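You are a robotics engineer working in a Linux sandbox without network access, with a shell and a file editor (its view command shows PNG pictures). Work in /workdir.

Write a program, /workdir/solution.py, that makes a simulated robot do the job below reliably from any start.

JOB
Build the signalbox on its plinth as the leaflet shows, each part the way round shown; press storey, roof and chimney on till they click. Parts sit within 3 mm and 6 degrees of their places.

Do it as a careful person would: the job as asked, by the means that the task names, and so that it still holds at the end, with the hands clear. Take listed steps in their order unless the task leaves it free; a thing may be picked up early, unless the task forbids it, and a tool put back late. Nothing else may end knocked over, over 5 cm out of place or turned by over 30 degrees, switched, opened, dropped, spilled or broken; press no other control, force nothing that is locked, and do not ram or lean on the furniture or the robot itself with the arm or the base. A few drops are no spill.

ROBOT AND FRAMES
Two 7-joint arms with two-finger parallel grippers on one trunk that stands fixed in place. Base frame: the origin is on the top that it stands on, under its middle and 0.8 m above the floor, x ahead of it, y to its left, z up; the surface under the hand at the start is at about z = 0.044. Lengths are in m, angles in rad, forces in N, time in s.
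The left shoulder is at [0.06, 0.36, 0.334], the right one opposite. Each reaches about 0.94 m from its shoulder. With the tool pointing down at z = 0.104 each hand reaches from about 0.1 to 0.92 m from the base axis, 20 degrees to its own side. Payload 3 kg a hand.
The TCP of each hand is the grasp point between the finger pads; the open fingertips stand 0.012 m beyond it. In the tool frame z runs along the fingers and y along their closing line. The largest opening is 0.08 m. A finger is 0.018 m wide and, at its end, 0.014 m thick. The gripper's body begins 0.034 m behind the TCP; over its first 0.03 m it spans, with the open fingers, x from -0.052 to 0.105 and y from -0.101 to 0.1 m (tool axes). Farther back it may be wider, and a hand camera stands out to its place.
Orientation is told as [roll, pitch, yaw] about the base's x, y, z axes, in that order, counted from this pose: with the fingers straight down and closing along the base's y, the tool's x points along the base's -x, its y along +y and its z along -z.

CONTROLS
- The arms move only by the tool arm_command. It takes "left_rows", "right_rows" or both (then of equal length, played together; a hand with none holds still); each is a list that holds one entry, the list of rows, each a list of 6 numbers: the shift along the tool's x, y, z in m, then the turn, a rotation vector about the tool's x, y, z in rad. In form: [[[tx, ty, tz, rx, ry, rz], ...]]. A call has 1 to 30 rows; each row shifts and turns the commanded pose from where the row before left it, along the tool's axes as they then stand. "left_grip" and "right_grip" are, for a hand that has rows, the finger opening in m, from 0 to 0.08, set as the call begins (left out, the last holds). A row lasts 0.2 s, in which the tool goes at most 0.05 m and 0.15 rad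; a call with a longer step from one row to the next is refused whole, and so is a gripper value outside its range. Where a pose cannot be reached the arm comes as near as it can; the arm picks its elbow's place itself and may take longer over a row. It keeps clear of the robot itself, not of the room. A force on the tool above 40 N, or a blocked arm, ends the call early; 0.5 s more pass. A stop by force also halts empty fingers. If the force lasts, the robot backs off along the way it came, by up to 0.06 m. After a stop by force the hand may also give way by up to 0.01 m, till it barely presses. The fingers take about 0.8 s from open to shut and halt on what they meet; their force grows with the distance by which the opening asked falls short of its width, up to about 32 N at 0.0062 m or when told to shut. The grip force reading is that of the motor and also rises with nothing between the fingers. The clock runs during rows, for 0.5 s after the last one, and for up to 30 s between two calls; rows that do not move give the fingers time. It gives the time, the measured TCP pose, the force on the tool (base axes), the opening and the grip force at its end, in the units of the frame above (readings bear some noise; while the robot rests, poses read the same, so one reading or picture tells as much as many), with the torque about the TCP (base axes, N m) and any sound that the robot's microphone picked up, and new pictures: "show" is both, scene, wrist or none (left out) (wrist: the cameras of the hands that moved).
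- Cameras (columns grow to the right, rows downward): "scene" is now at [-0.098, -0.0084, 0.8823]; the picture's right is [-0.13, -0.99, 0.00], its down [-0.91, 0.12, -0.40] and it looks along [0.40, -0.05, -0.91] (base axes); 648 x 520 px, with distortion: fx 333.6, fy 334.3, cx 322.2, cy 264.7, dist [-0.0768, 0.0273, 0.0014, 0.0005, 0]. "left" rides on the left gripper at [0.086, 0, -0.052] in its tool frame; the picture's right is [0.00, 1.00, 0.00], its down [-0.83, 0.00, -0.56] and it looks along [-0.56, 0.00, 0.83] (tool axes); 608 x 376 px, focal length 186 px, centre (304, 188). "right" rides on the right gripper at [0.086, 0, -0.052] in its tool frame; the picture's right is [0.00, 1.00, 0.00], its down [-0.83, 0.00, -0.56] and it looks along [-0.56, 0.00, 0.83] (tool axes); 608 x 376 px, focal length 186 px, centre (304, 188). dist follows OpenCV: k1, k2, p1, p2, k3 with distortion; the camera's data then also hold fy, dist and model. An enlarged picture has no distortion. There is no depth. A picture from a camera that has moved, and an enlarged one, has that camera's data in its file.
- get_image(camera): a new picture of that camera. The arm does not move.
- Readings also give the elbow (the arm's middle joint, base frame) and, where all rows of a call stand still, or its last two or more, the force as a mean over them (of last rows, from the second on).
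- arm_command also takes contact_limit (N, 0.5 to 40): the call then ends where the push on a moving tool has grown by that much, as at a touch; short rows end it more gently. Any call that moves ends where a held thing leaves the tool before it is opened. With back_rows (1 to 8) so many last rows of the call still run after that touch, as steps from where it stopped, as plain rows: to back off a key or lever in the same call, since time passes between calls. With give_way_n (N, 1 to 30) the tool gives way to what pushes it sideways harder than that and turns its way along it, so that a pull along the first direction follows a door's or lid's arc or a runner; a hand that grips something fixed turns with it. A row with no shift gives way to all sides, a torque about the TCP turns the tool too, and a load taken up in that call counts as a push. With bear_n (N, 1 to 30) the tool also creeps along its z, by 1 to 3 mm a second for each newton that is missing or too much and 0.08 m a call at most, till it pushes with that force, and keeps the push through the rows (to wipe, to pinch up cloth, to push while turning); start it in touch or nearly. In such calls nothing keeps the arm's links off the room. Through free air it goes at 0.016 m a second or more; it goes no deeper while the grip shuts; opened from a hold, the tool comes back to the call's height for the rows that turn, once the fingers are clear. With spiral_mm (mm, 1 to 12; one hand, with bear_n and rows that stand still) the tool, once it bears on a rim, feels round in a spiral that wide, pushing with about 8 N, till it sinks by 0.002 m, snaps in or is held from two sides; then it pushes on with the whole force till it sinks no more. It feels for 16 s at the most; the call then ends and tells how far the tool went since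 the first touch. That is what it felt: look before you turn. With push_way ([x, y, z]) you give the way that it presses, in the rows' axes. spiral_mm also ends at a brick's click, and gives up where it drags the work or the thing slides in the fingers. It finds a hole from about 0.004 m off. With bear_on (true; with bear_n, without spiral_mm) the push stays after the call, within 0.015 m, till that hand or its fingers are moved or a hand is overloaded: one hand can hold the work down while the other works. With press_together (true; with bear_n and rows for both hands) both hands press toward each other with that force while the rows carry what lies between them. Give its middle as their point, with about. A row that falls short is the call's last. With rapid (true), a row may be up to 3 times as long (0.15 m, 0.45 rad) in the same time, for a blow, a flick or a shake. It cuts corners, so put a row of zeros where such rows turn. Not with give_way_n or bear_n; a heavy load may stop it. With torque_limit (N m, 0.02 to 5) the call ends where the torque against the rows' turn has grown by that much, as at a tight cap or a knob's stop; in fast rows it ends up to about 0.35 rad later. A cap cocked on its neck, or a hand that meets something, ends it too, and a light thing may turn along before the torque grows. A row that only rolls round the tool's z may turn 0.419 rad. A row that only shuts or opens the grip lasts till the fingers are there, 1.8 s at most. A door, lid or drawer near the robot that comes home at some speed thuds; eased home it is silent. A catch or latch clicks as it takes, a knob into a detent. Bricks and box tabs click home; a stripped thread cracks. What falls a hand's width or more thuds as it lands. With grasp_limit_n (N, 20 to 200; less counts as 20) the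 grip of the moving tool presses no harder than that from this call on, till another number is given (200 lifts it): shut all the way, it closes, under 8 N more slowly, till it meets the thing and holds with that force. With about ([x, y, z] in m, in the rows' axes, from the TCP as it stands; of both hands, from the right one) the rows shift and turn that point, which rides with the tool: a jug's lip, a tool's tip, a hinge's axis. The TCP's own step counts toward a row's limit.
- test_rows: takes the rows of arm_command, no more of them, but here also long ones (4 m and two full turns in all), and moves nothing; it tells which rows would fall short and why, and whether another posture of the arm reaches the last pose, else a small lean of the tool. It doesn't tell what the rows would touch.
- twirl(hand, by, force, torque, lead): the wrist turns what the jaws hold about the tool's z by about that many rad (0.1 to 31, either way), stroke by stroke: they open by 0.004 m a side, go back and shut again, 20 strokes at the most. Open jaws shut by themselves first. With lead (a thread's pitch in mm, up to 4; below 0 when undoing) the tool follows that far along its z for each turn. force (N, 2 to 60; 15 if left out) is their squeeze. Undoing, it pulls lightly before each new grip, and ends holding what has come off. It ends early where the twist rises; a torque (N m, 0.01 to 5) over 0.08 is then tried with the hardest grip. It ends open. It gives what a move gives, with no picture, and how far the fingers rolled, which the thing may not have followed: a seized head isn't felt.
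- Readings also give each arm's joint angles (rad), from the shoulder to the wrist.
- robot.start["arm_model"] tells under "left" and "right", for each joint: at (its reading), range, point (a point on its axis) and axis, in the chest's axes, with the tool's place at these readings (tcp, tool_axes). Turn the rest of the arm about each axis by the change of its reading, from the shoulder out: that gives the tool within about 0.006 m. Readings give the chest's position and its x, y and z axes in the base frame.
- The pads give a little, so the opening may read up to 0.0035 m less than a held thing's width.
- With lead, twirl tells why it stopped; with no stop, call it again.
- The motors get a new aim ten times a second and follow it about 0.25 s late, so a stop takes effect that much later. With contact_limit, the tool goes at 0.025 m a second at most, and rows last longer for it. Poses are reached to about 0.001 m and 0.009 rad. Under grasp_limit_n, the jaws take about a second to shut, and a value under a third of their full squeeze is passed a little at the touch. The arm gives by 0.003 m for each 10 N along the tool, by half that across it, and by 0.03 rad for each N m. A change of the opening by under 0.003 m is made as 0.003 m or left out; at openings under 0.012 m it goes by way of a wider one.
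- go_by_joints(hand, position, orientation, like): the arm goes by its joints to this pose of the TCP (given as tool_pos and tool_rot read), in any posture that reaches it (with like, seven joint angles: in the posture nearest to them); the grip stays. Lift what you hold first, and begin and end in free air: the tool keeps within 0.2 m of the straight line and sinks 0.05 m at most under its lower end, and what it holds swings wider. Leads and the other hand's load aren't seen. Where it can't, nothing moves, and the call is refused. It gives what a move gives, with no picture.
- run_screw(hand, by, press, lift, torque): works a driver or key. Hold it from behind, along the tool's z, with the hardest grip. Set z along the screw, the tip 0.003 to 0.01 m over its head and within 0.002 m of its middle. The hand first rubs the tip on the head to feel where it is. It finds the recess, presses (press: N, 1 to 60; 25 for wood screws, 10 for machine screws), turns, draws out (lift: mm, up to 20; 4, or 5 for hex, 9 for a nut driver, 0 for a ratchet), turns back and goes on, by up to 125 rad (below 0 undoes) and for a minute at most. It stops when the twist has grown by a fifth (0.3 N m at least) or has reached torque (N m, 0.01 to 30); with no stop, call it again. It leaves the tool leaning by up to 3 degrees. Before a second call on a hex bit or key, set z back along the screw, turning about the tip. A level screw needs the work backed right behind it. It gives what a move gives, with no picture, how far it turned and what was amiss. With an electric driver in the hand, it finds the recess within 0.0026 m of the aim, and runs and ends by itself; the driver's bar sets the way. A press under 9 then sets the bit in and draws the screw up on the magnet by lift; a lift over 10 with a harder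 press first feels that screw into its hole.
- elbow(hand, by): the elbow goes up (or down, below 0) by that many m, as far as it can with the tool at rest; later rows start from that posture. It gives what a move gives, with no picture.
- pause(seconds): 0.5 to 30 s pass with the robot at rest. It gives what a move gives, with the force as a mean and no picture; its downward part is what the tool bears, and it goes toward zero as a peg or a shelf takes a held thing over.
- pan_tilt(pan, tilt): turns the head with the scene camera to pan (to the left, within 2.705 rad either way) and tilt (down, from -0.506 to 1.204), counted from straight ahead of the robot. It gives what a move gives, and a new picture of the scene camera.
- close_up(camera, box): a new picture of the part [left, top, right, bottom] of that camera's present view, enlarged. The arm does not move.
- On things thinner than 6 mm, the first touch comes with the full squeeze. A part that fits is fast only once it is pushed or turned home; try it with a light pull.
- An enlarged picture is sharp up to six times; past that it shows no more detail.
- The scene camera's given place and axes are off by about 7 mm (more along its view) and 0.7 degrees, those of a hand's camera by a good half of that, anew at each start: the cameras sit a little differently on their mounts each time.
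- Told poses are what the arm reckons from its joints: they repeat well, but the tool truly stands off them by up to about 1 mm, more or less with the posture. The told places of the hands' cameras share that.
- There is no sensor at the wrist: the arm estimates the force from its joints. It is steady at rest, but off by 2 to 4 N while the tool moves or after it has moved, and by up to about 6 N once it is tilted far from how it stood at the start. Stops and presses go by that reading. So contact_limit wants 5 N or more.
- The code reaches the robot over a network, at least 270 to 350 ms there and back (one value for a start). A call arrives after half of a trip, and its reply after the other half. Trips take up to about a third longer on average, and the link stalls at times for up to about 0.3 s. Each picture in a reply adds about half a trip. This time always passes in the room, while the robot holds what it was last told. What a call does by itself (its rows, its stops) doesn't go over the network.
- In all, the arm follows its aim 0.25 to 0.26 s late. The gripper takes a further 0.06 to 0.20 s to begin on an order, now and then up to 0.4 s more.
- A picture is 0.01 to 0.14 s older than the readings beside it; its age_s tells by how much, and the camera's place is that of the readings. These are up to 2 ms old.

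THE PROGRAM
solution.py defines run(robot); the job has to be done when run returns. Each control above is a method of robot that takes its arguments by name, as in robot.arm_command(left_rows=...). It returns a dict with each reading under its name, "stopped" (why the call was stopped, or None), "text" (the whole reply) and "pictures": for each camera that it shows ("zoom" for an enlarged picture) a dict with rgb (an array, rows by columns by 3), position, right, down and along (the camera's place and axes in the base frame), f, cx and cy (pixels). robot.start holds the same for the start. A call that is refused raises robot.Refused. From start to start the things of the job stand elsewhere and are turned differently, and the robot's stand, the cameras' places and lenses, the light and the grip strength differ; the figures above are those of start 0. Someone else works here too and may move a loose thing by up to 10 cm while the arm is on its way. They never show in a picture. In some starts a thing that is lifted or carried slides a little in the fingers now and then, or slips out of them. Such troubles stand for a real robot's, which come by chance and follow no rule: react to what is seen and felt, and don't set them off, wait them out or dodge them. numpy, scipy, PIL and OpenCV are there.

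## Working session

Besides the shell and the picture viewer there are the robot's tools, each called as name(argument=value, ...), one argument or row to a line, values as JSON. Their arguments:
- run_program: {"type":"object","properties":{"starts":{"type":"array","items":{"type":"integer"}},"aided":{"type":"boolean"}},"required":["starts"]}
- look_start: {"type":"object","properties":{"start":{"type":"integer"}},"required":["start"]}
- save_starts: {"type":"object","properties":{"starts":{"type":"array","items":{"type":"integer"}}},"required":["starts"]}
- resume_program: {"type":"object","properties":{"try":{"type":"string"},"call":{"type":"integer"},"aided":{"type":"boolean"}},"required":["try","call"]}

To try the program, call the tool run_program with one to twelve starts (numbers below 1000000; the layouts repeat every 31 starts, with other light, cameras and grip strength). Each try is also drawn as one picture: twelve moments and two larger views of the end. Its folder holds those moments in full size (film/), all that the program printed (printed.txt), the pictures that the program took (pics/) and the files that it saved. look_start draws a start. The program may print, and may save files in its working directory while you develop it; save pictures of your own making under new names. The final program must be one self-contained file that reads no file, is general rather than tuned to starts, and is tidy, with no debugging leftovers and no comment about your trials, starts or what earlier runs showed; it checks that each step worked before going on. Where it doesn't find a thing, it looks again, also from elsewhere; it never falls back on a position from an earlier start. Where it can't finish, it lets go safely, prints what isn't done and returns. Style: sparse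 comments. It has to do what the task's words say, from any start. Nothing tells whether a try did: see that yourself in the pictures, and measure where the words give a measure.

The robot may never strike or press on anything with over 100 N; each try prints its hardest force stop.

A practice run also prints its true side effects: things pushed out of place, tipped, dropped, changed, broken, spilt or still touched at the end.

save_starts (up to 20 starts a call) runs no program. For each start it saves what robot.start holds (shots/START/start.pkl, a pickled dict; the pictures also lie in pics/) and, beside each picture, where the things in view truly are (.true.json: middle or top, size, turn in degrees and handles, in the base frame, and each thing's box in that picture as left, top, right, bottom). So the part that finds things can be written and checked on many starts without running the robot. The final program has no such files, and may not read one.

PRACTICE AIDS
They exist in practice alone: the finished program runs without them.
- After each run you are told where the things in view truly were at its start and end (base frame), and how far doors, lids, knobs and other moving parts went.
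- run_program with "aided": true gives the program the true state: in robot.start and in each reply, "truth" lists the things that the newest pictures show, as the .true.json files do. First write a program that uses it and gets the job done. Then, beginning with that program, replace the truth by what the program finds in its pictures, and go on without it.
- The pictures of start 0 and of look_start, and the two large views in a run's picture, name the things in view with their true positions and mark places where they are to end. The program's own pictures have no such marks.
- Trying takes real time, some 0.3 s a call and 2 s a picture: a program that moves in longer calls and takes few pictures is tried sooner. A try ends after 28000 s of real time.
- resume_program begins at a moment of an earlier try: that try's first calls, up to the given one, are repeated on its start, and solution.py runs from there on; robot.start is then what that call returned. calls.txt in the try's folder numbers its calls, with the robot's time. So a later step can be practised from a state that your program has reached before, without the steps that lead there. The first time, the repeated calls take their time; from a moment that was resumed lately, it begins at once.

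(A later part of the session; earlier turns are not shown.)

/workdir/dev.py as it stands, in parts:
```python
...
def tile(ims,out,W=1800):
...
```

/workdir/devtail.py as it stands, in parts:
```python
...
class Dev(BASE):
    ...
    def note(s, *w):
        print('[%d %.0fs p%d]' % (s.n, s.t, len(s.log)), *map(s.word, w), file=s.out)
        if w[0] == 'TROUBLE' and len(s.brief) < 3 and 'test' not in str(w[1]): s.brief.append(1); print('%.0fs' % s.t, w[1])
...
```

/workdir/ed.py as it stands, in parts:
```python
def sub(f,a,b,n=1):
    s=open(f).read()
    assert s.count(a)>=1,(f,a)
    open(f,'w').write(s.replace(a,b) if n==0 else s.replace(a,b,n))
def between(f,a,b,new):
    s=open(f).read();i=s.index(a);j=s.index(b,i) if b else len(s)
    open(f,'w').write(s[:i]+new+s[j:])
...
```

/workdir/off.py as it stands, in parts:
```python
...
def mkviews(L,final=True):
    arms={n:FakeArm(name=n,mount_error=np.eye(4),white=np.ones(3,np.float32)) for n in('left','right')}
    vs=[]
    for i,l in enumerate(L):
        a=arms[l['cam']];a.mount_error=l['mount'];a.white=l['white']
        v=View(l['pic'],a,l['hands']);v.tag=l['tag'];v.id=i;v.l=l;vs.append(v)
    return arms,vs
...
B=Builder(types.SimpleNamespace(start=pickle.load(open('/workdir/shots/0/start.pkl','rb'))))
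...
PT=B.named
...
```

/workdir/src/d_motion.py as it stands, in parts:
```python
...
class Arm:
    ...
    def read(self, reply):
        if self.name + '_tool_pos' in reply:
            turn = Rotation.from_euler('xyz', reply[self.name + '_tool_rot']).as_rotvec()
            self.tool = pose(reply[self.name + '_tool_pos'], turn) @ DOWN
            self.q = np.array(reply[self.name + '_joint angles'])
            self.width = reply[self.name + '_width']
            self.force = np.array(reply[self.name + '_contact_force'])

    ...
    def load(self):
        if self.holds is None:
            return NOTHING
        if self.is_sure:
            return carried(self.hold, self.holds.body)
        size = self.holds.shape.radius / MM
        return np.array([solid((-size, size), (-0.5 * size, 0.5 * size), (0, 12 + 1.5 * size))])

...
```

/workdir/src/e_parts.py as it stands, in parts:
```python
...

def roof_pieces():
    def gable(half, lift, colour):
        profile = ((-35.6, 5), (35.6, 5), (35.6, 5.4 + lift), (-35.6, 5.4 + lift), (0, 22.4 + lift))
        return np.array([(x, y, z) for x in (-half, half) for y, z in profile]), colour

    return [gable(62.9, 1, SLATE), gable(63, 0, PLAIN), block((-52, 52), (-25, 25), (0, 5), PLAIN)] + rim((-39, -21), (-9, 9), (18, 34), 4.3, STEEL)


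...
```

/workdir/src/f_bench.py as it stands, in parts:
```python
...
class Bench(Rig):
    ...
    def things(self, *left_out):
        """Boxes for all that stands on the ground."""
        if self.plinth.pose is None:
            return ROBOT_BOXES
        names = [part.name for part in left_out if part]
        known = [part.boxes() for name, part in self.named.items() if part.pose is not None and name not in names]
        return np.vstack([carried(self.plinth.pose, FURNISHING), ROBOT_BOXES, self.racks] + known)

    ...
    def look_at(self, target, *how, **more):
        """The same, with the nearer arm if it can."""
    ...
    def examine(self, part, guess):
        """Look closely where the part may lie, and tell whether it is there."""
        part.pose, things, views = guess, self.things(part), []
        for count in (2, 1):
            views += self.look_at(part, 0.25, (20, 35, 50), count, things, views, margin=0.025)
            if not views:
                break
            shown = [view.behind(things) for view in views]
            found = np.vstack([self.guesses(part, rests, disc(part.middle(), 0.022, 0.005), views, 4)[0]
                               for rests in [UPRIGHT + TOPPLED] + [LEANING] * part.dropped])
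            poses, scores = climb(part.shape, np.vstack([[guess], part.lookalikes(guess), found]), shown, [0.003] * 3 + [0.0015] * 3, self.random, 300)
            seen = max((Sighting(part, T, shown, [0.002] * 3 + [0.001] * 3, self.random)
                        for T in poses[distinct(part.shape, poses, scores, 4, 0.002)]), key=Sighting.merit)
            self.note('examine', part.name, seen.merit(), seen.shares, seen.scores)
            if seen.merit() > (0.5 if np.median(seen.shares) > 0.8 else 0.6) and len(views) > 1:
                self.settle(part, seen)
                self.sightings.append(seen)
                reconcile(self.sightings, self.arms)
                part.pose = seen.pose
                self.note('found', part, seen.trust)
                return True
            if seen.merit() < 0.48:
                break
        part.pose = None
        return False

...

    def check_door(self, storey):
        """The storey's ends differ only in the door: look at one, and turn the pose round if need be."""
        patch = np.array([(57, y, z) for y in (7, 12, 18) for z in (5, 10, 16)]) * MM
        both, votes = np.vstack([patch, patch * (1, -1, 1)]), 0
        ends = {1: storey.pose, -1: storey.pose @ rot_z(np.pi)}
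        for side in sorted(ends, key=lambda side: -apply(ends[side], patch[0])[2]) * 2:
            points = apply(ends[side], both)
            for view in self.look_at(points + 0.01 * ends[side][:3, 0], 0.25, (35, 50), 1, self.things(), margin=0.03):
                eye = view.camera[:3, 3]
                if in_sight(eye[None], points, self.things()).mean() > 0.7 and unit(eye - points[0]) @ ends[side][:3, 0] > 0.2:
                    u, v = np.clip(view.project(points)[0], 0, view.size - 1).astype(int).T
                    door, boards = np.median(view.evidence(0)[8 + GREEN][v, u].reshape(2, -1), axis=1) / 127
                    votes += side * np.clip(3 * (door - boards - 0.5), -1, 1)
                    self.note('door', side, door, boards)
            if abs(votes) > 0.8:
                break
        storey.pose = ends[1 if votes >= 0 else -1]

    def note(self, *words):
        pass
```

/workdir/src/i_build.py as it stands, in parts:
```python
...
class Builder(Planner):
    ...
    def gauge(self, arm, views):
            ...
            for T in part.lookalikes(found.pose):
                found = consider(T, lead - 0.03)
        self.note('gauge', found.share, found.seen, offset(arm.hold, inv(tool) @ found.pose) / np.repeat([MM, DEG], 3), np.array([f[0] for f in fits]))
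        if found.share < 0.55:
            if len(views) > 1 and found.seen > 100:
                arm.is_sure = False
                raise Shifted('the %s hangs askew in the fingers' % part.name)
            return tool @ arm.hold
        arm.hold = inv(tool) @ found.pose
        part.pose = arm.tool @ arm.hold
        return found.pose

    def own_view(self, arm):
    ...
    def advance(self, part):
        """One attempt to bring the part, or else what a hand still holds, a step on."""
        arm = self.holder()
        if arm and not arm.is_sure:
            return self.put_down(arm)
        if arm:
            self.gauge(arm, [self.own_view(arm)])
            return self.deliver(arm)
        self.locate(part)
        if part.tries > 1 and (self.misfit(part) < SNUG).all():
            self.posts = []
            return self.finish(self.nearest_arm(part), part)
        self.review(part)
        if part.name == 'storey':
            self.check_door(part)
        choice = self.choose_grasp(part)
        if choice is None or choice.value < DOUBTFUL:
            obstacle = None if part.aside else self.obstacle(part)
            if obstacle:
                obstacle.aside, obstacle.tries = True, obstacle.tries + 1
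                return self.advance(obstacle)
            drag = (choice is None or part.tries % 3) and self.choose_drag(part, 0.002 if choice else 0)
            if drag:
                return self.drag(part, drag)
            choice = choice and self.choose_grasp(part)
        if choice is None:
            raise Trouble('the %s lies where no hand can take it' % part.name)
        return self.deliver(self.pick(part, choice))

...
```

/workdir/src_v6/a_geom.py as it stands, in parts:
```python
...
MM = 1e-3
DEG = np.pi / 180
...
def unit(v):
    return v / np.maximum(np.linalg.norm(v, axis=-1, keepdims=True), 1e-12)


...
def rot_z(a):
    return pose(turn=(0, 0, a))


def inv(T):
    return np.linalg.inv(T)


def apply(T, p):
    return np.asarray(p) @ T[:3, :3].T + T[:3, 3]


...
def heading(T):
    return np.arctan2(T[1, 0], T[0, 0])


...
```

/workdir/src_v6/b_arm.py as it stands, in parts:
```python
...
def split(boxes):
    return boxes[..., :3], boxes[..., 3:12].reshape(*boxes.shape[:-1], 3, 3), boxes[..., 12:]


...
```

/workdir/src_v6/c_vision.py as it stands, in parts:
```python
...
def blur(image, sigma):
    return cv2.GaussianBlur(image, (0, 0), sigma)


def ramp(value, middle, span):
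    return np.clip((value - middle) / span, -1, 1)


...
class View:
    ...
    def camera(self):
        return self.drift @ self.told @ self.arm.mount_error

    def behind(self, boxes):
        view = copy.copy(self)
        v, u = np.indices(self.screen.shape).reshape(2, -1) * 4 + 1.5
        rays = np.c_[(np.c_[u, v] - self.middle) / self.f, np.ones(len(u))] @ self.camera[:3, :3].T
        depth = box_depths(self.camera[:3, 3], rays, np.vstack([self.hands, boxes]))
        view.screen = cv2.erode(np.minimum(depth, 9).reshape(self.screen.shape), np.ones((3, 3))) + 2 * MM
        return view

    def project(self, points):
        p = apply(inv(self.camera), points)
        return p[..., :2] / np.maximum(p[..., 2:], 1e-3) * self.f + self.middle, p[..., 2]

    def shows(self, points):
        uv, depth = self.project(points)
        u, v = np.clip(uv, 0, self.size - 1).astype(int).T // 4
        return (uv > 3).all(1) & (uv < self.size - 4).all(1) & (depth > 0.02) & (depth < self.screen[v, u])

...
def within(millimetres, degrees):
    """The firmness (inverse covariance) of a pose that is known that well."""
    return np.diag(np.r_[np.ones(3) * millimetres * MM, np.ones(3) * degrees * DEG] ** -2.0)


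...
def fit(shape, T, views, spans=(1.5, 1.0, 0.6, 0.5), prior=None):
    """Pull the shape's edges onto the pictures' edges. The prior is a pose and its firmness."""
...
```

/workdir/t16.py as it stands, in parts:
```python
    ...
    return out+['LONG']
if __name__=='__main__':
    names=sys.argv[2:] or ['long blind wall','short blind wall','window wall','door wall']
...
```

```bash
cd /workdir && ls runs | tr '\n' ' ' && du -sh runs && cat > t27.py <<'EOF'
from off import *
import sys
S=PT['storey']
def rect(v,T,face,ppm=3):
    if face in(0,1):
        s=(-1,1)[face];x,z=np.meshgrid(np.arange(-56,56,1/ppm),np.arange(24,0,-1/ppm));P=np.stack([-s*x,0*x+s*29,z],-1);n=np.array([0,s,0])
    else:
        s=(1,-1)[face-2];y,z=np.meshgrid(np.arange(-29,29,1/ppm),np.arange(24,0,-1/ppm));P=np.stack([0*y+s*56,s*y,z],-1);n=np.array([s,0,0])
    W=apply(T,P.reshape(-1,3)*MM);uv=v.project(W)[0].astype(np.float32).reshape(*P.shape[:2],2)
    facing=unit(v.camera[:3,3]-W.mean(0))@(T[:3,:3]@n)
    return cv2.remap(v.rgb,uv[...,0],uv[...,1],cv2.INTER_LINEAR),facing,v.shows(W[::37]).mean()
if __name__=='__main__':
    out=[]
    for run in sys.argv[1:]:
        L=load(run);arms,vs=mkviews(L);k=0
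        for v in vs:
            l=v.l
            if l['tag'] not in('storey','roof') or l['poses']['storey'][0] is None: continue
            v.arm.mount_error=l['mount']
            T=l['poses']['storey'][0]
            for h,(n,H) in l['holds'].items():
                if n=='storey': T=(l['TL'] if h=='left' else l['TR'])@H
            f=fit(S.shape,T,[v],(3,2,1.5,1,.6,.5),(T,within(2,1)))
            if f.share<0.5: continue
            for face in range(4):
                im,fa,sh=rect(v,f.pose,face)
                if fa>0.25 and sh>0.8:
                    im=im.copy();cv2.putText(im,'%s %d f%d %.2f'%(run[-3:],v.id,face,fa),(2,10),0,0.35,(255,255,0));out.append(im)
    print(len(out))
    tile([cv2.copyMakeBorder(i,1,1,1,1,0) for i in out[:70]],'v/a.png',1700)
EOF
python3 t27.py 030_start218 030_start228 030_start234 030_start242 030_start245 030_start247
```

```text
002_start1 004_start1 005_start1 006_start1 007_start1 008_start19 009_start19 010_start19 011_start32 011_start44 011_start46 011_start57 012_start62 012_start64 012_start65 012_start67 012_start68 012_start70 012_start74 012_start77 013_start33 013_start36 014_start33 015_start33 016_start33 017_start36 017_start38 017_start40 018_start40 019_start33 019_start40 020_start36 020_start38 020_start39 020_start41 020_start45 020_start46 020_start51 020_start61 021_start40 022_start36 023_start100 023_start103 023_start108 023_start110 023_start112 023_start96 024_start125 024_start141 024_start149 024_start154 025_start125 026_start141 027_start154 028_start157 028_start159 028_start163 028_start170 028_start176 028_start181 029_start187 029_start203 029_start211 029_start214 029_start216 029_start222 030_start218 030_start228 030_start234 030_start242 030_start245 030_start247 7.1G	runs
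112
```

View /workdir/v/a.png

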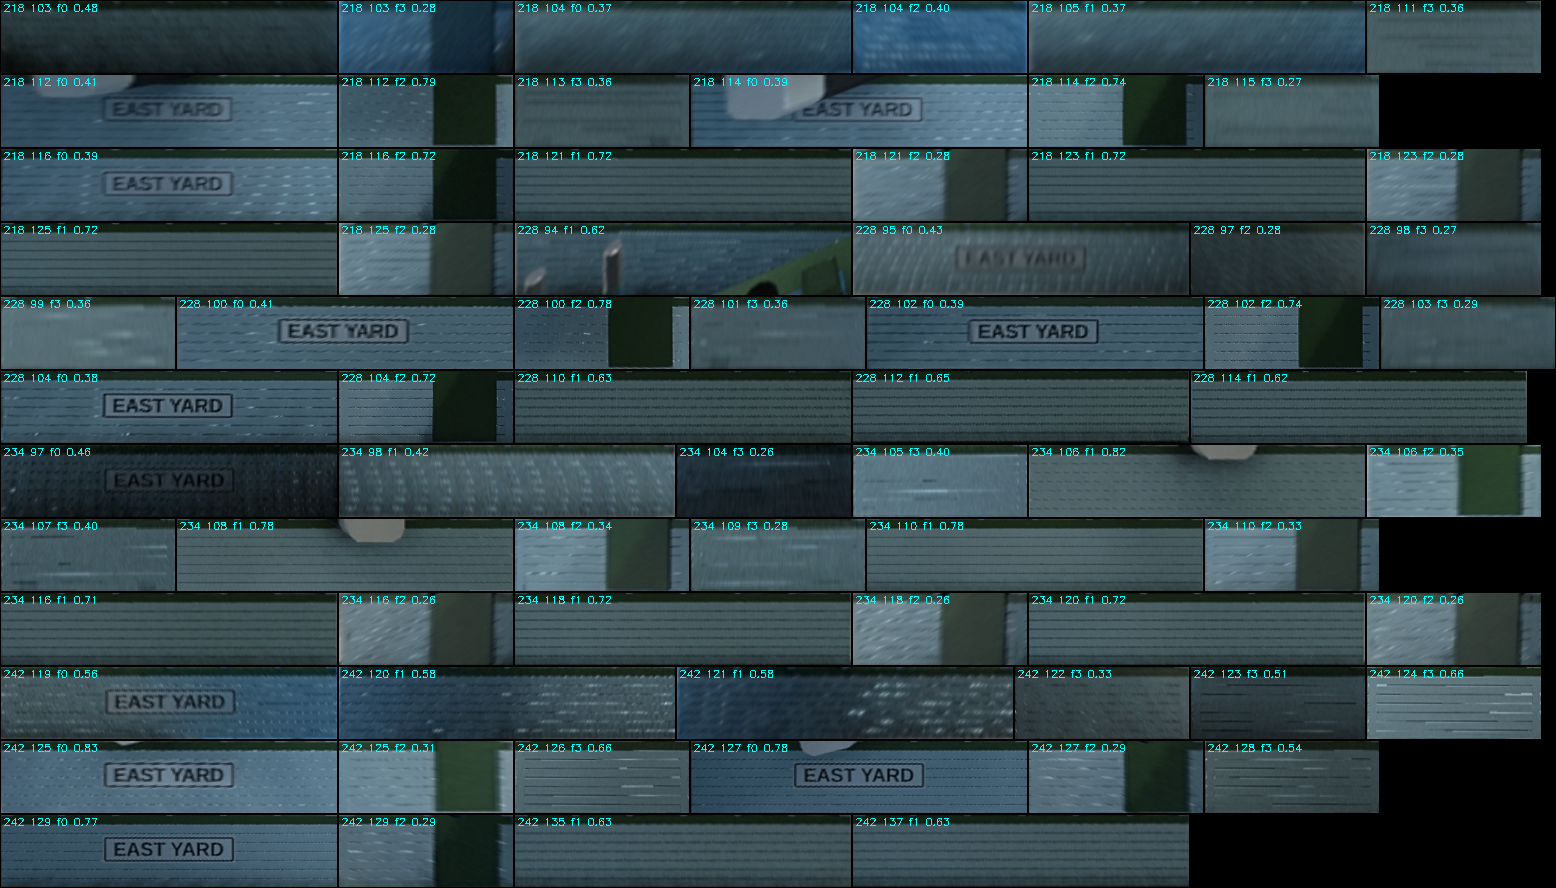

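```bash
cd /workdir && cat > t28.py <<'EOF'
from t27 import *
import glob
out=[]
for r in sorted(glob.glob('runs/0[12]*')+glob.glob('runs/03*')):
    run=os.path.basename(r)
    if int(run[:3])<17 or not os.path.exists(r+'/log.pkl'): continue
    try: L=load(run)
    except Exception as e: print(run,e);continue
    if not L or 'holds' not in L[0]: continue
    arms,vs=mkviews(L)
    for v in vs:
        l=v.l
        if l['tag'] not in('storey','roof','chimney','stairs') or l['poses']['storey'][0] is None: continue
        v.arm.mount_error=l['mount'];v.arm.white=l['white']
        for k,(T,f) in l['poses'].items(): PT[k].pose=T
        B.racks=l['racks']
        T=l['poses']['storey'][0]
        for h,(n,H) in l['holds'].items():
            PT[n].pose=(l['TL'] if h=='left' else l['TR'])@H
            if n=='storey': T=PT[n].pose
        if not v.shows(apply(T,S.shape.points[:60])).mean()>0.5: continue
        w=v.behind(B.things(S))
        f=fit(S.shape,T,[w],(3,2,1.5,1,.6,.5),(T,within(2,1)))
        if f.share<0.55: continue
        for face in range(4):
            im,fa,sh=rect(w,f.pose,face)
            if fa>0.2 and sh>0.6:
                t=l['truth'].get('glazed storey')
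                out.append(dict(run=run,id=v.id,face=face,facing=fa,shown=sh,im=im,white=l['white'],tag=l['tag'],fitted=l['poses']['storey'][1],yaw=heading(f.pose)/DEG,ty=t and t['yaw'],px=v.f/np.linalg.norm(v.camera[:3,3]-T[:3,3])/1e3))
        v.levels.clear()
    print(run,len(out),end='; ',flush=True)
pickle.dump(out,open('faces.pkl','wb'))
EOF
timeout 560 python3 t28.py 2>&1 | tail -3
```

```text
017_start36 0; 017_start38 0; 017_start40 28; 019_start33 28; 019_start40 28; 020_start36 71; 020_start39 118; 020_start41 118; 020_start45 161; 020_start51 192; 020_start61 234; 022_start36 234; 023_start100 253; 023_start103 253; 023_start108 280; 023_start110 293; 023_start112 316; 023_start96 333; 024_start125 333; 024_start141 333; 024_start149 333; 024_start154 333; 025_start125 333; 026_start141 333; 027_start154 333; 028_start157 333; 028_start159 333; 028_start163 333; 028_start170 333; 028_start176 333; 028_start181 333; 029_start187 333; 029_start203 354; 029_start211 385; 029_start214 389; 029_start216 419; 029_start222 456; 030_start218 488; 030_start228 510; 030_start234 537; 030_start242 565; 030_start245 603; 030_start247 624; 
```

```bash
cd /workdir && cat > t29.py <<'EOF'
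from off import *
D=pickle.load(open('faces.pkl','rb'))
rows=[]
for d in D:
    im=np.log(d['im'].astype(np.float32)/d['white']+8)
    def reg(xs,zs,half):
        return im[int((24-zs[1])*3):int((24-zs[0])*3),int((xs[0]+half)*3):int((xs[1]+half)*3)].reshape(-1,3)
    if d['face']<2:
        def dark(xs): 
            t=reg(xs,(10.3,14.3),56).mean(1);a=np.r_[reg(xs,(3,7),56).mean(1),reg(xs,(17.3,19.5),56).mean(1)]
            return np.percentile(a,30)-np.percentile(t,30)
        mid=np.median([dark((x,x+9)) for x in(-18,-9,0,9)]);fl=np.median([dark((x,x+9)) for x in(-43,-34,25,34)])
        d['v']=mid-fl;d['mid']=mid
    else:
        a=np.median(reg((5,20),(3,18),29),0);b=np.median(reg((-16,-1),(3,18),29),0)
        e=a-b;d['v']=e[1]-e[0];d['mid']=-e.mean();d['e']=e
import matplotlib
EOF
python3 -c "import matplotlib" 2>&1; sed -i '$ d' t29.py; cat >> t29.py <<'EOF'
for f in range(4):
    E=[d for d in D if d['face']==f and d['shown']>0.85]
    for lo,hi in((0.2,0.3),(0.3,0.4),(0.4,0.6),(0.6,1)):
        for key in('v','mid'):
            v=np.sort([d[key] for d in E if lo<=d['facing']<hi]);
            if len(v): print(f,lo,key,len(v),np.round(v[:8],2),np.round(np.median(v),2),np.round(v[-8:],2))
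EOF
python3 t29.py
```

```text
Traceback (most recent call last):
  File "<string>", line 1, in <module>
    import matplotlib
ModuleNotFoundError: No module named 'matplotlib'
0 0.2 v 11 [0.16 0.18 0.19 0.24 0.24 0.25 0.26 0.27] 0.25 [0.24 0.24 0.25 0.26 0.27 0.27 0.31 0.33]
0 0.2 mid 11 [0.06 0.1  0.1  0.11 0.21 0.22 0.22 0.22] 0.22 [0.11 0.21 0.22 0.22 0.22 0.26 0.27 0.32]
0 0.3 v 7 [0.   0.23 0.35 0.37 0.39 0.43 0.47] 0.37 [0.   0.23 0.35 0.37 0.39 0.43 0.47]
0 0.3 mid 7 [-0.21  0.18  0.28  0.28  0.29  0.4   0.42] 0.28 [-0.21  0.18  0.28  0.28  0.29  0.4   0.42]
0 0.4 v 36 [-0.07  0.02  0.03  0.19  0.21  0.22  0.23  0.24] 0.3 [0.34 0.39 0.4  0.42 0.44 0.45 0.46 0.47]
0 0.4 mid 36 [-0.23 -0.12 -0.06  0.03  0.03  0.08  0.09  0.15] 0.23 [0.28 0.31 0.32 0.33 0.36 0.36 0.39 0.4 ]
0 0.6 v 67 [-0.08 -0.01 -0.01 -0.01  0.    0.    0.01  0.01] 0.37 [0.58 0.58 0.61 0.68 0.69 0.7  0.77 0.85]
0 0.6 mid 67 [-0.09 -0.09 -0.08 -0.07 -0.06 -0.05 -0.04 -0.04] 0.36 [0.53 0.56 0.61 0.62 0.63 0.68 0.84 0.91]
1 0.3 v 10 [-0.11 -0.02 -0.01  0.    0.    0.01  0.01  0.01] 0.0 [-0.01  0.    0.    0.01  0.01  0.01  0.03  0.41]
1 0.3 mid 10 [-0.22 -0.2  -0.19 -0.12 -0.11 -0.1  -0.08 -0.07] -0.11 [-0.19 -0.12 -0.11 -0.1  -0.08 -0.07 -0.06  0.26]
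1 0.4 v 37 [-0.07 -0.05 -0.05 -0.04 -0.03 -0.03 -0.03 -0.02] -0.0 [0.03 0.04 0.1  0.12 0.14 0.14 0.27 0.35]
1 0.4 mid 37 [-0.18 -0.17 -0.17 -0.15 -0.11 -0.11 -0.11 -0.11] -0.09 [-0.06 -0.05  0.    0.03  0.04  0.04  0.27  0.35]
1 0.6 v 217 [-0.07 -0.05 -0.04 -0.04 -0.03 -0.03 -0.03 -0.03] -0.0 [0.08 0.25 0.26 0.27 0.3  0.4  0.4  0.6 ]
1 0.6 mid 217 [-0.15 -0.15 -0.14 -0.14 -0.14 -0.13 -0.13 -0.13] -0.08 [0.07 0.15 0.18 0.18 0.2  0.38 0.38 0.59]
2 0.2 v 74 [-0.03 -0.02  0.01  0.03  0.05  0.11  0.12  0.12] 0.15 [0.3  0.31 0.31 0.32 0.34 0.37 0.37 0.39]
2 0.2 mid 74 [0.01 0.2  0.25 0.51 0.53 0.53 0.53 0.54] 0.7 [1.14 1.16 1.17 1.2  1.24 1.29 1.3  1.33]
2 0.3 v 14 [-0.02  0.01  0.17  0.19  0.19  0.21  0.22  0.23] 0.22 [0.22 0.23 0.25 0.27 0.37 0.38 0.39 0.43]
2 0.3 mid 14 [-0.05  0.24  0.5   0.63  0.64  0.72  0.79  0.84] 0.81 [0.79 0.84 0.84 0.85 0.87 0.94 1.11 1.13]
2 0.4 v 7 [-0.03 -0.02  0.01  0.22  0.31  0.34  0.38] 0.22 [-0.03 -0.02  0.01  0.22  0.31  0.34  0.38]
2 0.4 mid 7 [-0.16 -0.13  0.06  0.78  0.99  1.11  1.29] 0.78 [-0.16 -0.13  0.06  0.78  0.99  1.11  1.29]
2 0.6 v 22 [-0.04 -0.01  0.02  0.24  0.27  0.31  0.32  0.34] 0.38 [0.4  0.42 0.42 0.42 0.47 0.49 0.52 0.56]
2 0.6 mid 22 [-0.11  0.03  0.41  0.87  0.92  0.98  1.03  1.04] 1.34 [1.36 1.37 1.37 1.38 1.4  1.42 1.5  1.51]
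3 0.2 v 19 [-0.07 -0.02 -0.01 -0.01 -0.01 -0.01 -0.   -0.  ] 0.01 [0.01 0.02 0.02 0.03 0.05 0.18 0.19 0.25]
3 0.2 mid 19 [-0.24 -0.16 -0.11 -0.08 -0.06 -0.05 -0.01  0.  ] 0.02 [0.03 0.04 0.05 0.09 0.54 0.54 0.64 0.69]
3 0.3 v 25 [-0.01 -0.01 -0.01 -0.01 -0.01 -0.01 -0.01 -0.01] -0.0 [0.   0.01 0.01 0.02 0.02 0.03 0.03 0.05]
3 0.3 mid 25 [-0.14 -0.06 -0.01 -0.01 -0.    0.    0.01  0.01] 0.03 [0.04 0.04 0.05 0.06 0.06 0.08 0.09 0.09]
3 0.4 v 35 [-0.02 -0.01 -0.01 -0.01 -0.01 -0.01 -0.01 -0.01] -0.0 [0.01 0.01 0.01 0.01 0.01 0.02 0.08 0.1 ]
3 0.4 mid 35 [-0.25 -0.18 -0.11 -0.07 -0.05 -0.01  0.    0.01] 0.05 [0.08 0.09 0.09 0.09 0.09 0.11 0.12 0.12]
3 0.6 v 10 [-0.   -0.    0.01  0.01  0.04  0.34  0.36  0.39] 0.19 [0.01 0.01 0.04 0.34 0.36 0.39 0.4  0.45]
3 0.6 mid 10 [-0.01  0.05  0.06  0.06  0.08  0.79  0.86  0.89] 0.43 [0.06 0.06 0.08 0.79 0.86 0.89 0.97 1.05]
```

```bash
cd /workdir && sed -i '/^for f in range(4):/,$ d' t29.py && cat >> t29.py <<'EOF'
out=[]
for d in D:
    exp=d['face'] in(0,2)
    thr=0.14 if d['face']<2 else 0.1
    if d['shown']>0.85 and ((d['v']<thr+0.03) if exp else (d['v']>thr-0.06)):
        im=d['im'][...,::-1].copy();im=cv2.copyMakeBorder(im,14,1,1,1,0)
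        fl=d['ty'] is not None and abs((d['yaw']-d['ty']+180)%360-180)>90
        cv2.putText(im,'%s %d f%d %.2f v%.2f %s'%(d['run'][-3:],d['id'],d['face'],d['facing'],d['v'],'F'*int(fl)),(2,10),0,0.33,(255,255,0));out.append(im)
print(len(out));tile(out,'v/a.png',1700)
EOF
python3 t29.py
```

```text
66
```

View /workdir/v/a.png

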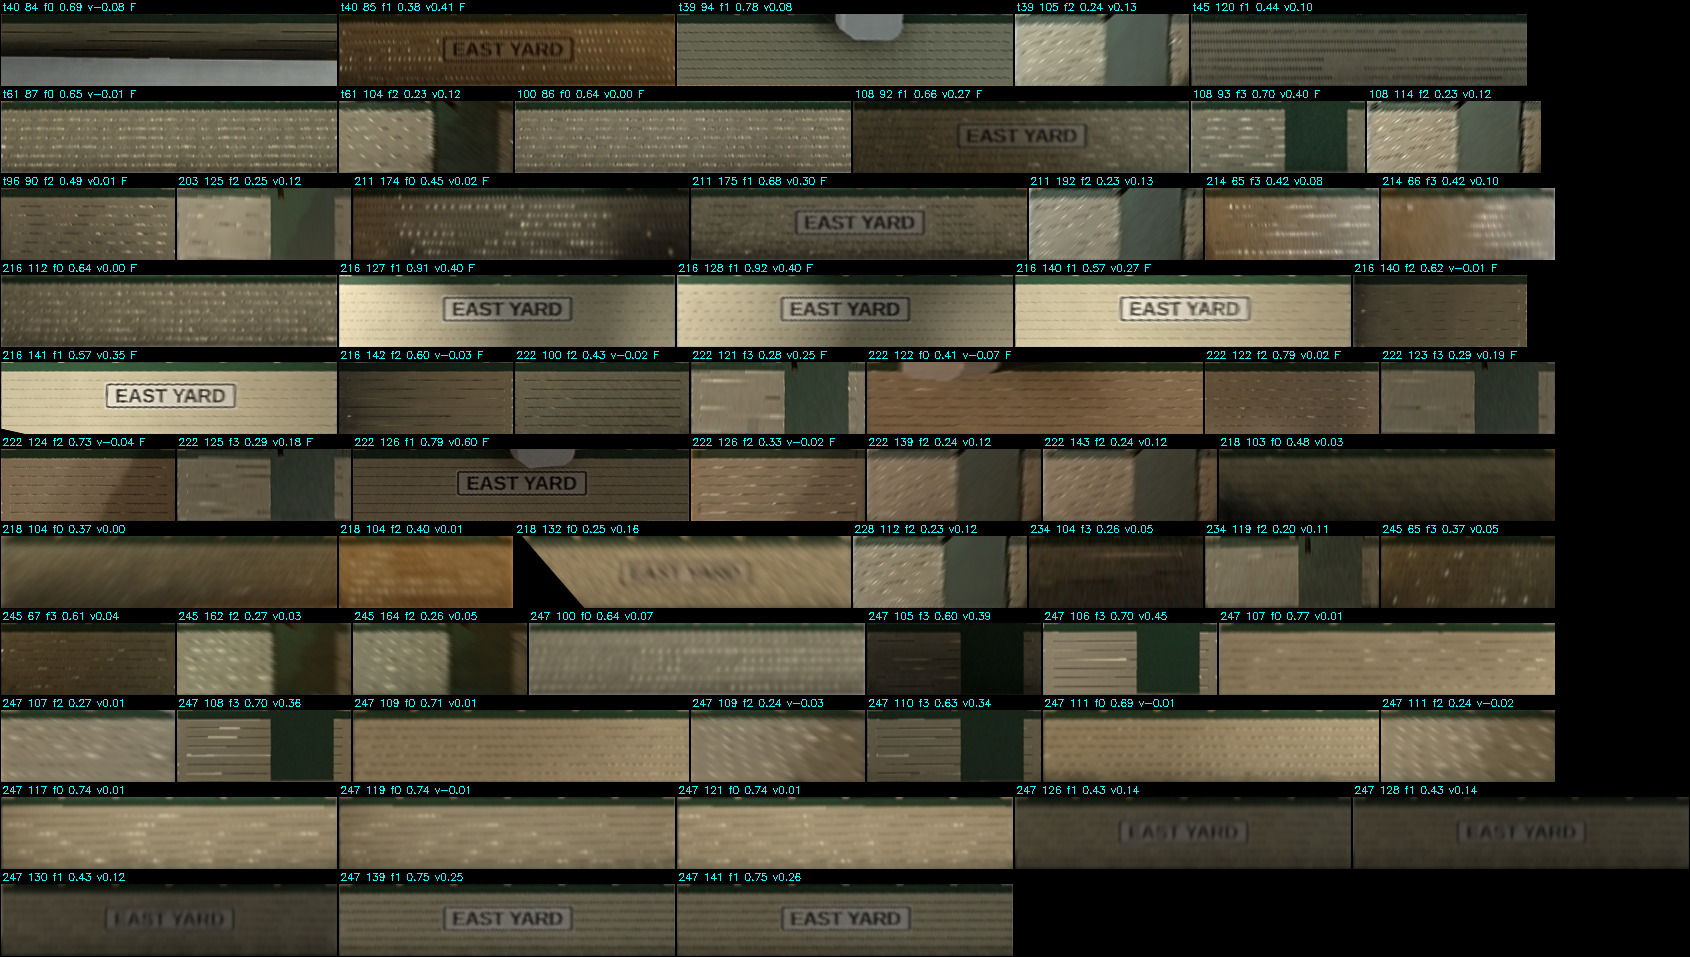

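```bash
cd /workdir && sed -i '/^out=\[\]/,$ d' t29.py && cat > t30.py <<'EOF'
exec(open('t29.py').read())
good=[d for d in D if d['face']==0 and d['v']>0.3 and d['facing']>0.6 and d['shown']>0.95]
avg=np.mean([np.log(d['im'].astype(np.float32)+8).mean(2)-np.log(d['im'].astype(np.float32)+8).mean() for d in good],0)
def mk(font,th):
    text=np.zeros((60,400),np.uint8);cv2.putText(text,'EAST YARD',(10,45),font,1.5,255,th)
    x,y,w,h=cv2.boundingRect(text)
    plate=np.zeros((33,138),np.float32)
    plate[11:24,14:124]=cv2.resize(text[y:y+h,x:x+w],(110,13),interpolation=cv2.INTER_AREA)
    cv2.rectangle(plate,(5,5),(132,28),255,1)
    return plate
ims=[np.clip(128+avg*200,0,255).astype(np.uint8)[18:51,99:237]]+[(255-mk(f,t)).astype(np.uint8) for f,t in((0,5),(2,4))]
cv2.imwrite('v/a.png',cv2.resize(np.vstack(ims),None,fx=8,fy=8,interpolation=cv2.INTER_NEAREST))
def hp(a,s=1.2): return blur(a,s)-blur(a,5)
for name,t in(('avg',avg[18:51,99:237].astype(np.float32)),('simplex',-mk(0,5)),('duplex',-mk(2,4))):
  for s in(1.2,2):
    P,N=[],[]
    for d in D:
        if d['face']<2 and d['shown']>0.9 and d['facing']>0.3:
            a=np.log(d['im'].astype(np.float32)+8).mean(2)[12:57,93:243]
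            c=cv2.matchTemplate(hp(a,s),hp(t,s),cv2.TM_CCOEFF_NORMED).max()
            (P if d['v']>0.11 else N).append(c)
    print(name,s,np.round(np.sort(P)[:6],2),np.median(P),'|',np.round(np.sort(N)[-6:],2))
EOF
python3 t30.py
```

```text
avg 1.2 [0.76 0.77 0.79 0.81 0.81 0.81] 0.9265499 | [0.24 0.24 0.26 0.26 0.27 0.27]
avg 2 [0.8  0.83 0.86 0.86 0.87 0.87] 0.9350668 | [0.21 0.21 0.23 0.26 0.31 0.32]
simplex 1.2 [0.52 0.52 0.53 0.54 0.54 0.58] 0.67577076 | [0.27 0.27 0.27 0.28 0.28 0.3 ]
simplex 2 [0.61 0.62 0.63 0.64 0.64 0.64] 0.71513486 | [0.24 0.25 0.28 0.29 0.35 0.36]
duplex 1.2 [0.42 0.42 0.44 0.45 0.46 0.48] 0.5779549 | [0.24 0.25 0.26 0.26 0.26 0.28]
duplex 2 [0.52 0.53 0.55 0.55 0.57 0.57] 0.6282697 | [0.21 0.22 0.26 0.26 0.29 0.3 ]
```

View /workdir/v/a.png

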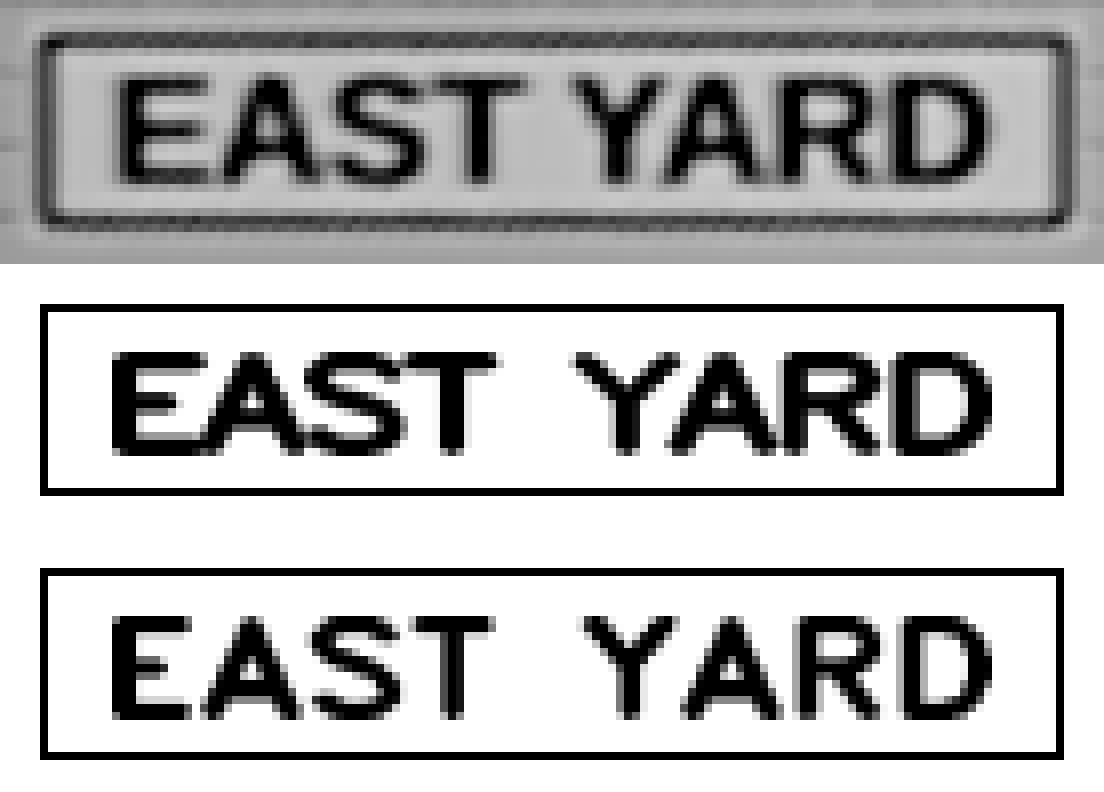

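```bash
cd /workdir && cat ed.py && cat > e1.py <<'EOF'
from ed import *
between(F,"    def check_door(self, storey):","    def note(self",'''    def orient(self, storey, views):
        """The storey's shape is the same when it is turned round: look till its sign or its door tells which way it lies."""
        foot = np.array([(x, y, 12) for x in range(-58, 59, 29) for y in (-31, -12, 12, 31) if abs(x) > 56 or abs(y) > 29]) * MM
        for _ in range(4):
            if abs(way_round(storey.pose, views)) < 1.5:
                more = self.look_at(apply(storey.pose, foot), 0.25, (45, 60), 1, self.things(), views, margin=0.02)
                views = views + [view.behind(self.things(storey)) for view in more]
        self.note('way round', way_round(storey.pose, views), len(views))
        if way_round(storey.pose, views) < 0:
            storey.pose = storey.pose @ rot_z(np.pi)

''')
sub(F,"""                self.note('found', part, seen.trust)
""","""                if part.name == 'storey':
                    self.orient(part, shown)
                self.note('found', part, seen.trust)
""")
sub(I,"""        if part.name == 'storey':
            self.check_door(part)
""","")
sub(I,"""        arm.hold = inv(tool) @ found.pose
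        part.pose = arm.tool @ arm.hold
        return found.pose
""","""        turned = part.name == 'storey' and way_round(found.pose, views) < -0.9
        part.name == 'storey' and self.note('way round', way_round(found.pose, views))
        arm.hold = inv(tool) @ found.pose @ rot_z(np.pi * turned)
        part.pose = arm.tool @ arm.hold
        return tool @ arm.hold
""")
sub(E,"""def roof_pieces():""",'''def sign_picture():
    """The storey's sign, at three pixels to the millimetre."""
    ink = np.zeros((33, 138), np.float32)
    for word, left, width in (('EAST', 14, 51), ('YARD', 71, 53)):
        letters = cv2.putText(np.zeros((60, 200), np.uint8), word, (10, 45), cv2.FONT_HERSHEY_SIMPLEX, 1.5, 255, 5)
        x, y, w, h = cv2.boundingRect(letters)
        ink[10:23, left:left + width] = cv2.resize(letters[y:y + h, x:x + w], (width, 13), interpolation=cv2.INTER_AREA)
    return -cv2.rectangle(ink, (5, 4), (132, 27), 255)


def facade(view, T, depth):
    """The middle of the storey's boarded band on the side that faces -y at T, seen squarely, if the view shows it."""
    x, z = np.meshgrid(np.arange(-25, 25, 1 / 3), np.arange(20, 5, -1 / 3))
    points = apply(T, np.stack([x, np.full_like(x, -depth), z], 2) * MM)
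    facing = unit(points.mean((0, 1)) - view.camera[:3, 3]) @ T[:3, 1]
    if facing > 0.33 and view.shows(points[10:-5:5, 10:-10:5].reshape(-1, 3)).mean() > 0.95:
        return np.log(cv2.remap(view.rgb, view.project(points)[0].astype(np.float32), None, cv2.INTER_LINEAR) + np.float32(8))


def way_round(T, views):
    """The votes of the storey's sides and ends for the pose T, less those for T turned round."""
    def details(image):
        return blur(image, 1.6) - blur(image, 5)

    votes, sign = 0, details(sign_picture())
    for view in views:
        for vote, turn in ((1, 0), (-1, np.pi)):
            front, end = facade(view, T @ rot_z(turn), 29), facade(view, T @ rot_z(turn + np.pi / 2), 56)
            if front is not None:
                votes += vote * ramp(cv2.matchTemplate(details(front.mean(2)), sign, cv2.TM_CCOEFF_NORMED).max(), 0.48, 0.15)
            if end is not None:
                red, green, blue = np.median(end[:, 90:135], (0, 1)) - np.median(end[:, 27:72], (0, 1))
                votes += vote * ramp(green - red - (red + green + blue) / 12, 0.21, 0.15)
    return votes


def roof_pieces():''')
EOF
python3 e1.py && grep -n "def apply" -A4 src/a_geom.py && cat > t31.py <<'EOF'
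from off import *
import glob,sys
S=PT['storey']
for r in sorted(glob.glob('runs/0[23]*')):
    run=os.path.basename(r)
    if not os.path.exists(r+'/log.pkl') or not 'storey' in open(r+'/notes.txt').read().split('=====',1)[-1]: continue
    L=load(run)
    if not L or 'holds' not in L[0]: continue
    arms,vs=mkviews(L);out=[]
    for v in vs:
        l=v.l
        if l['tag'] not in('storey',) or l['poses']['storey'][0] is None: continue
        v.arm.mount_error=l['mount'];v.arm.white=l['white']
        for k,(T,f) in l['poses'].items(): PT[k].pose=T
        B.racks=l['racks']
        T=l['poses']['storey'][0];held=''
        for h,(n,H) in l['holds'].items():
            PT[n].pose=(l['TL'] if h=='left' else l['TR'])@H
            if n=='storey': T=PT[n].pose;held='h'
        if not v.shows(apply(T,S.shape.points[:60])).mean()>0.3: continue
        w=v.behind(B.things(S))
        f=fit(S.shape,T,[w],(3,2,1.5,1,.6,.5),(T,within(2,1)))
        t=l['truth'].get('glazed storey')
        fl=t is not None and abs((heading(T)/DEG-t['yaw']+180)%360-180)>90
        if f.share>0.55: out.append('%.1f%s%s'%(way_round(f.pose,[w]),held,'F'*int(fl)))
        v.levels.clear()
    if out: print(run[-3:],*out,flush=True)
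EOF
timeout 560 python3 t31.py
```

```text
def sub(f,a,b,n=1):
    s=open(f).read()
    assert s.count(a)>=1,(f,a)
    open(f,'w').write(s.replace(a,b) if n==0 else s.replace(a,b,n))
def between(f,a,b,new):
    s=open(f).read();i=s.index(a);j=s.index(b,i) if b else len(s)
    open(f,'w').write(s[:i]+new+s[j:])
A,Bm,C,D,E,F,G,H,I=['/workdir/src/%s.py'%n for n in 'a_geom b_arm c_vision d_motion e_parts f_bench g_grasp h_plan i_build'.split()]
62:def apply(T, p):
63-    return np.asarray(p) @ T[:3, :3].T + T[:3, 3]
64-
65-
66-def turn_of(T):
t36 1.0 1.0 1.0 0.0 0.0h 1.0h 0.0h 1.0h 0.0 1.0
t39 1.0 1.0 0.0 0.0 0.0 1.0h 0.0h 1.0h 0.0h 0.0 1.0
t45 1.0 0.0 -1.0F 0.0 0.0h 1.0h 0.0h 0.0h 0.0 1.0
t51 1.0 1.0 0.0 0.0 0.0 0.0h 1.0h 0.0h 0.0h 0.0 1.0
t61 -1.0F 0.0F 0.0F -1.0F 0.0 0.0h 1.0h 0.0h 1.0h 0.0 1.0
100 -1.0F -1.0F -1.0F 0.0 0.0h 1.0h 0.0h 0.0h 0.0 1.0
108 -1.0F -1.0F 1.0 0.0 0.0h 0.0h 1.0 1.0 1.0 0.0 0.0h 1.0h 0.0h 0.0h 0.0 1.0
110 1.0 0.0 0.0 0.0 0.0 0.0h 1.0h 0.0h 0.0h 0.0 1.0
112 1.0 1.0 1.0 0.0 1.0h 2.0h 1.0h 0.0h 0.0 1.0
t96 1.0 1.0 -1.0F 0.0 0.0h 1.0h 0.0h 0.0h 0.0 1.0
203 1.0 1.0 0.0 0.0 0.0h 0.0h 0.0h 0.0h 0.0 1.0
211 1.0 1.0 1.0 0.0 1.0 -1.0F -1.0F 1.0 0.0 1.0 1.0h 2.0h 1.0h 1.0h 1.0 2.0
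214 1.0 1.0 1.0 0.0
216 1.0 1.0 -1.0F -1.0F 0.0 -1.0F -1.0F 0.0 0.0 0.0 1.0 1.0 0.0F 0.0F 0.0F 0.0F -2.0F -1.0F -1.0F 1.0 1.0 0.0F -1.0F 1.0 1.0 0.0 0.0 2.0 1.0 0.0 0.0 1.0 1.0 0.0 1.0 0.0 -0.5 1.0 1.0 0.0 0.0 0.0 0.0 0.0 1.0 0.0 0.0 0.0 0.0 0.0 1.0 2.0 1.0 0.0 0.0 0.0 0.0
222 1.0 1.0 -1.0F 0.0 1.0 1.0 0.0F 0.0F 0.0F 0.0hF -2.0hF 0.0hF -1.0hF 0.0hF -2.0hF 0.0h 0.0h 2.0h 0.0h 1.0h 0.0 2.0
218 -1.0 -2.0 1.0 0.0 0.0 0.0 1.0h 2.0h 1.0h 1.0h 0.0 2.0
228 0.0 1.0 0.0 0.0 1.0h 2.0h 1.0h 2.0h 0.0 2.0
234 1.0 1.0 0.0 0.0 0.0 0.0 0.0 1.0h 2.0h 1.0h 1.0h 0.0 1.0
242 1.0 1.0 1.0 1.0 1.0h 1.0h 1.0h 0.0h 1.0 1.0
245 1.0 1.0 1.0 1.0 1.0 0.0 0.0 0.0 0.0 0.0 0.0 1.0 1.0h 1.0 1.0 1.0 1.0 0.0 1.0h 1.0 1.0 1.0 1.0 0.0 0.0h 1.0h 0.0h 0.0h 0.0 1.0
247 0.0 1.0 -1.0 0.0 0.0 0.0 0.0 -1.0 -1.0h -1.0h -1.0h -1.0h -1.0 -1.0
```

```bash
cd /workdir; grep -n -B8 -A8 "blocked" runs/030_start228/notes.txt | cut -c1-220; echo; grep -n -B6 -A3 "TROUBLE" runs/030_start242/notes.txt | cut -c1-220
```

```text
213-[458 938s p115] misfit 0.77 847 [0.26 0.2  0.35] [0.86 0.86 0.87 0.65]
214-[458 938s p115] ===== chimney
215-[470 964s p117] examine chimney 0.82 [0.93 0.92] [0.35 0.37]
216-[470 964s p117] found chimney [ 271.7 -328.6   21.2] [-2.3 86.6 14.4] [0.93 0.93]
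217-[470 964s p117] grasp left 0.22 way 0 merit 0.92 onward 0.36 seat [-8.1  0.  22.9] [  0. -84.   0.]
218-[478 982s p118] before grasp 0.89 186 [-0.44 -0.52 -0.5   0.02 -0.1   0.12]
219-[480 986s p118] gripped 15.2 15.0 [-0.5  0.   1.1]
220-[482 988s p118] deliver seat 0.13 [-30.   -0.  140.6] [  0.   0. -90.]
221:[490 1004s p118] stop stopped (left hand): the arm was blocked ['the left wrist leant on something, up to 96 N']
222:[490 1004s p118] TROUBLE stopped (left hand): the arm was blocked; the commanded pose is now the measured one
223-[491 1004s p119] gauge 0.92 144 [ 0.11  1.13  0.49 -0.01  0.45  0.04] [0.94 0.51 0.52 0.52]
224-[491 1004s p119] deliver seat 0.07 [-30.   -0.  140.6] [ 0.  0. 90.]
225-[499 1020s p120] steady left 0.66 262 [ 1.29 -1.16  1.26 -0.    0.27 -0.01]
226-[500 1020s p121] steady right 0.79 438 [ 0.22 -0.32 -0.49 -0.04 -0.18 -0.03]
227-[500 1020s p121] gauge 0.76 258 [-3.09 -1.31  2.18 -0.01  0.5   0.22] [0.79 0.74 0.74 0.73]
228-[501 1023s p121] lower None
229-[502 1023s p122] steady left 0.72 200 [-0.24 -1.24  0.94 -0.17  0.   -0.15]
230-[503 1023s p123] steady right 0.78 404 [ 0.69 -0.32 -0.14  0.    0.07 -0.16]

163-[352 764s p91] ===== lever frame
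164-[361 786s p93] examine lever frame 0.83 [0.98 0.95] [0.39 0.31]
165-[361 786s p93] found lever frame [ 181.9 -312.8    0.8] [-0.1 -0.1 91.7] [0.9 0.8]
166-[362 786s p94] review chimney 0.76
167-[362 786s p94] grasp right 0.02 way 0 merit 0.33 onward 0.9 seat [ 0.   2.8 25. ] [  0. -15. -90.]
168-[368 806s p94] stop right hand): the arm was blocked (arm near the robot's body) 
169:[368 806s p94] TROUBLE the right arm did not get through
170-[396 849s p96] examine lever frame 0.82 [0.89 0.88] [0.35 0.4 ]
171-[396 849s p96] found lever frame [ 181.3 -313.     0.3] [ 0.1 -0.  91.7] [0.86 0.86]
172-[397 849s p97] review chimney 0.78
173-[397 849s p97] grasp right 0.01 way 0 merit 0.33 onward 0.9 seat [ 0.   2.8 25. ] [  0. -15. -90.]
174-[397 849s p97] grasp left 0.01 way 1 merit 0.16 onward 0.95 seat [ 0.  -3.6 27.9] [  0. -15.  90.]
175-[408 878s p98] before grasp 0.95 531 [-0.01 -1.1   0.51 -0.17  0.27  0.3 ]
176-[409 880s p98] stop None ["left hand out of reach, approached as far as the arm can: row 7 (row 7: the arm would meet the robot's body; short by 0.004 m and 0.0 rad)"]
177:[410 882s p98] TROUBLE the fingers met something on the way to the lever frame
178-[421 904s p100] examine lever frame 0.75 [0.98 0.78] [0.39 0.23]
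179-[421 904s p100] found lever frame [ 182.1 -313.3    0.3] [-0.   0.  91.8] [0.97 0.04]
180-[422 904s p101] review chimney 0.76
181-[422 904s p101] grasp right 0.01 way 0 merit 0.33 onward 0.9 seat [ 0.   2.8 25. ] [  0. -15. -90.]
182-[430 934s p102] before grasp 0.98 532 [-1.12  0.06  0.92  0.15  0.39 -0.13]
183-[431 935s p102] stop None ["right hand out of reach, approached as far as the arm can: row 2 (row 2: the arm would meet the robot's body; short by 0.004 m and 0.0 rad)"]
184:[432 936s p102] TROUBLE the fingers met something on the way to the lever frame
185-[456 971s p104] examine lever frame 0.81 [0.89 0.87] [0.34 0.4 ]
186-[456 971s p104] found lever frame [ 181.3 -313.     0.4] [ 0.1 -0.  91.7] [0.87 0.88]
187-[457 971s p105] review chimney 0.79
```

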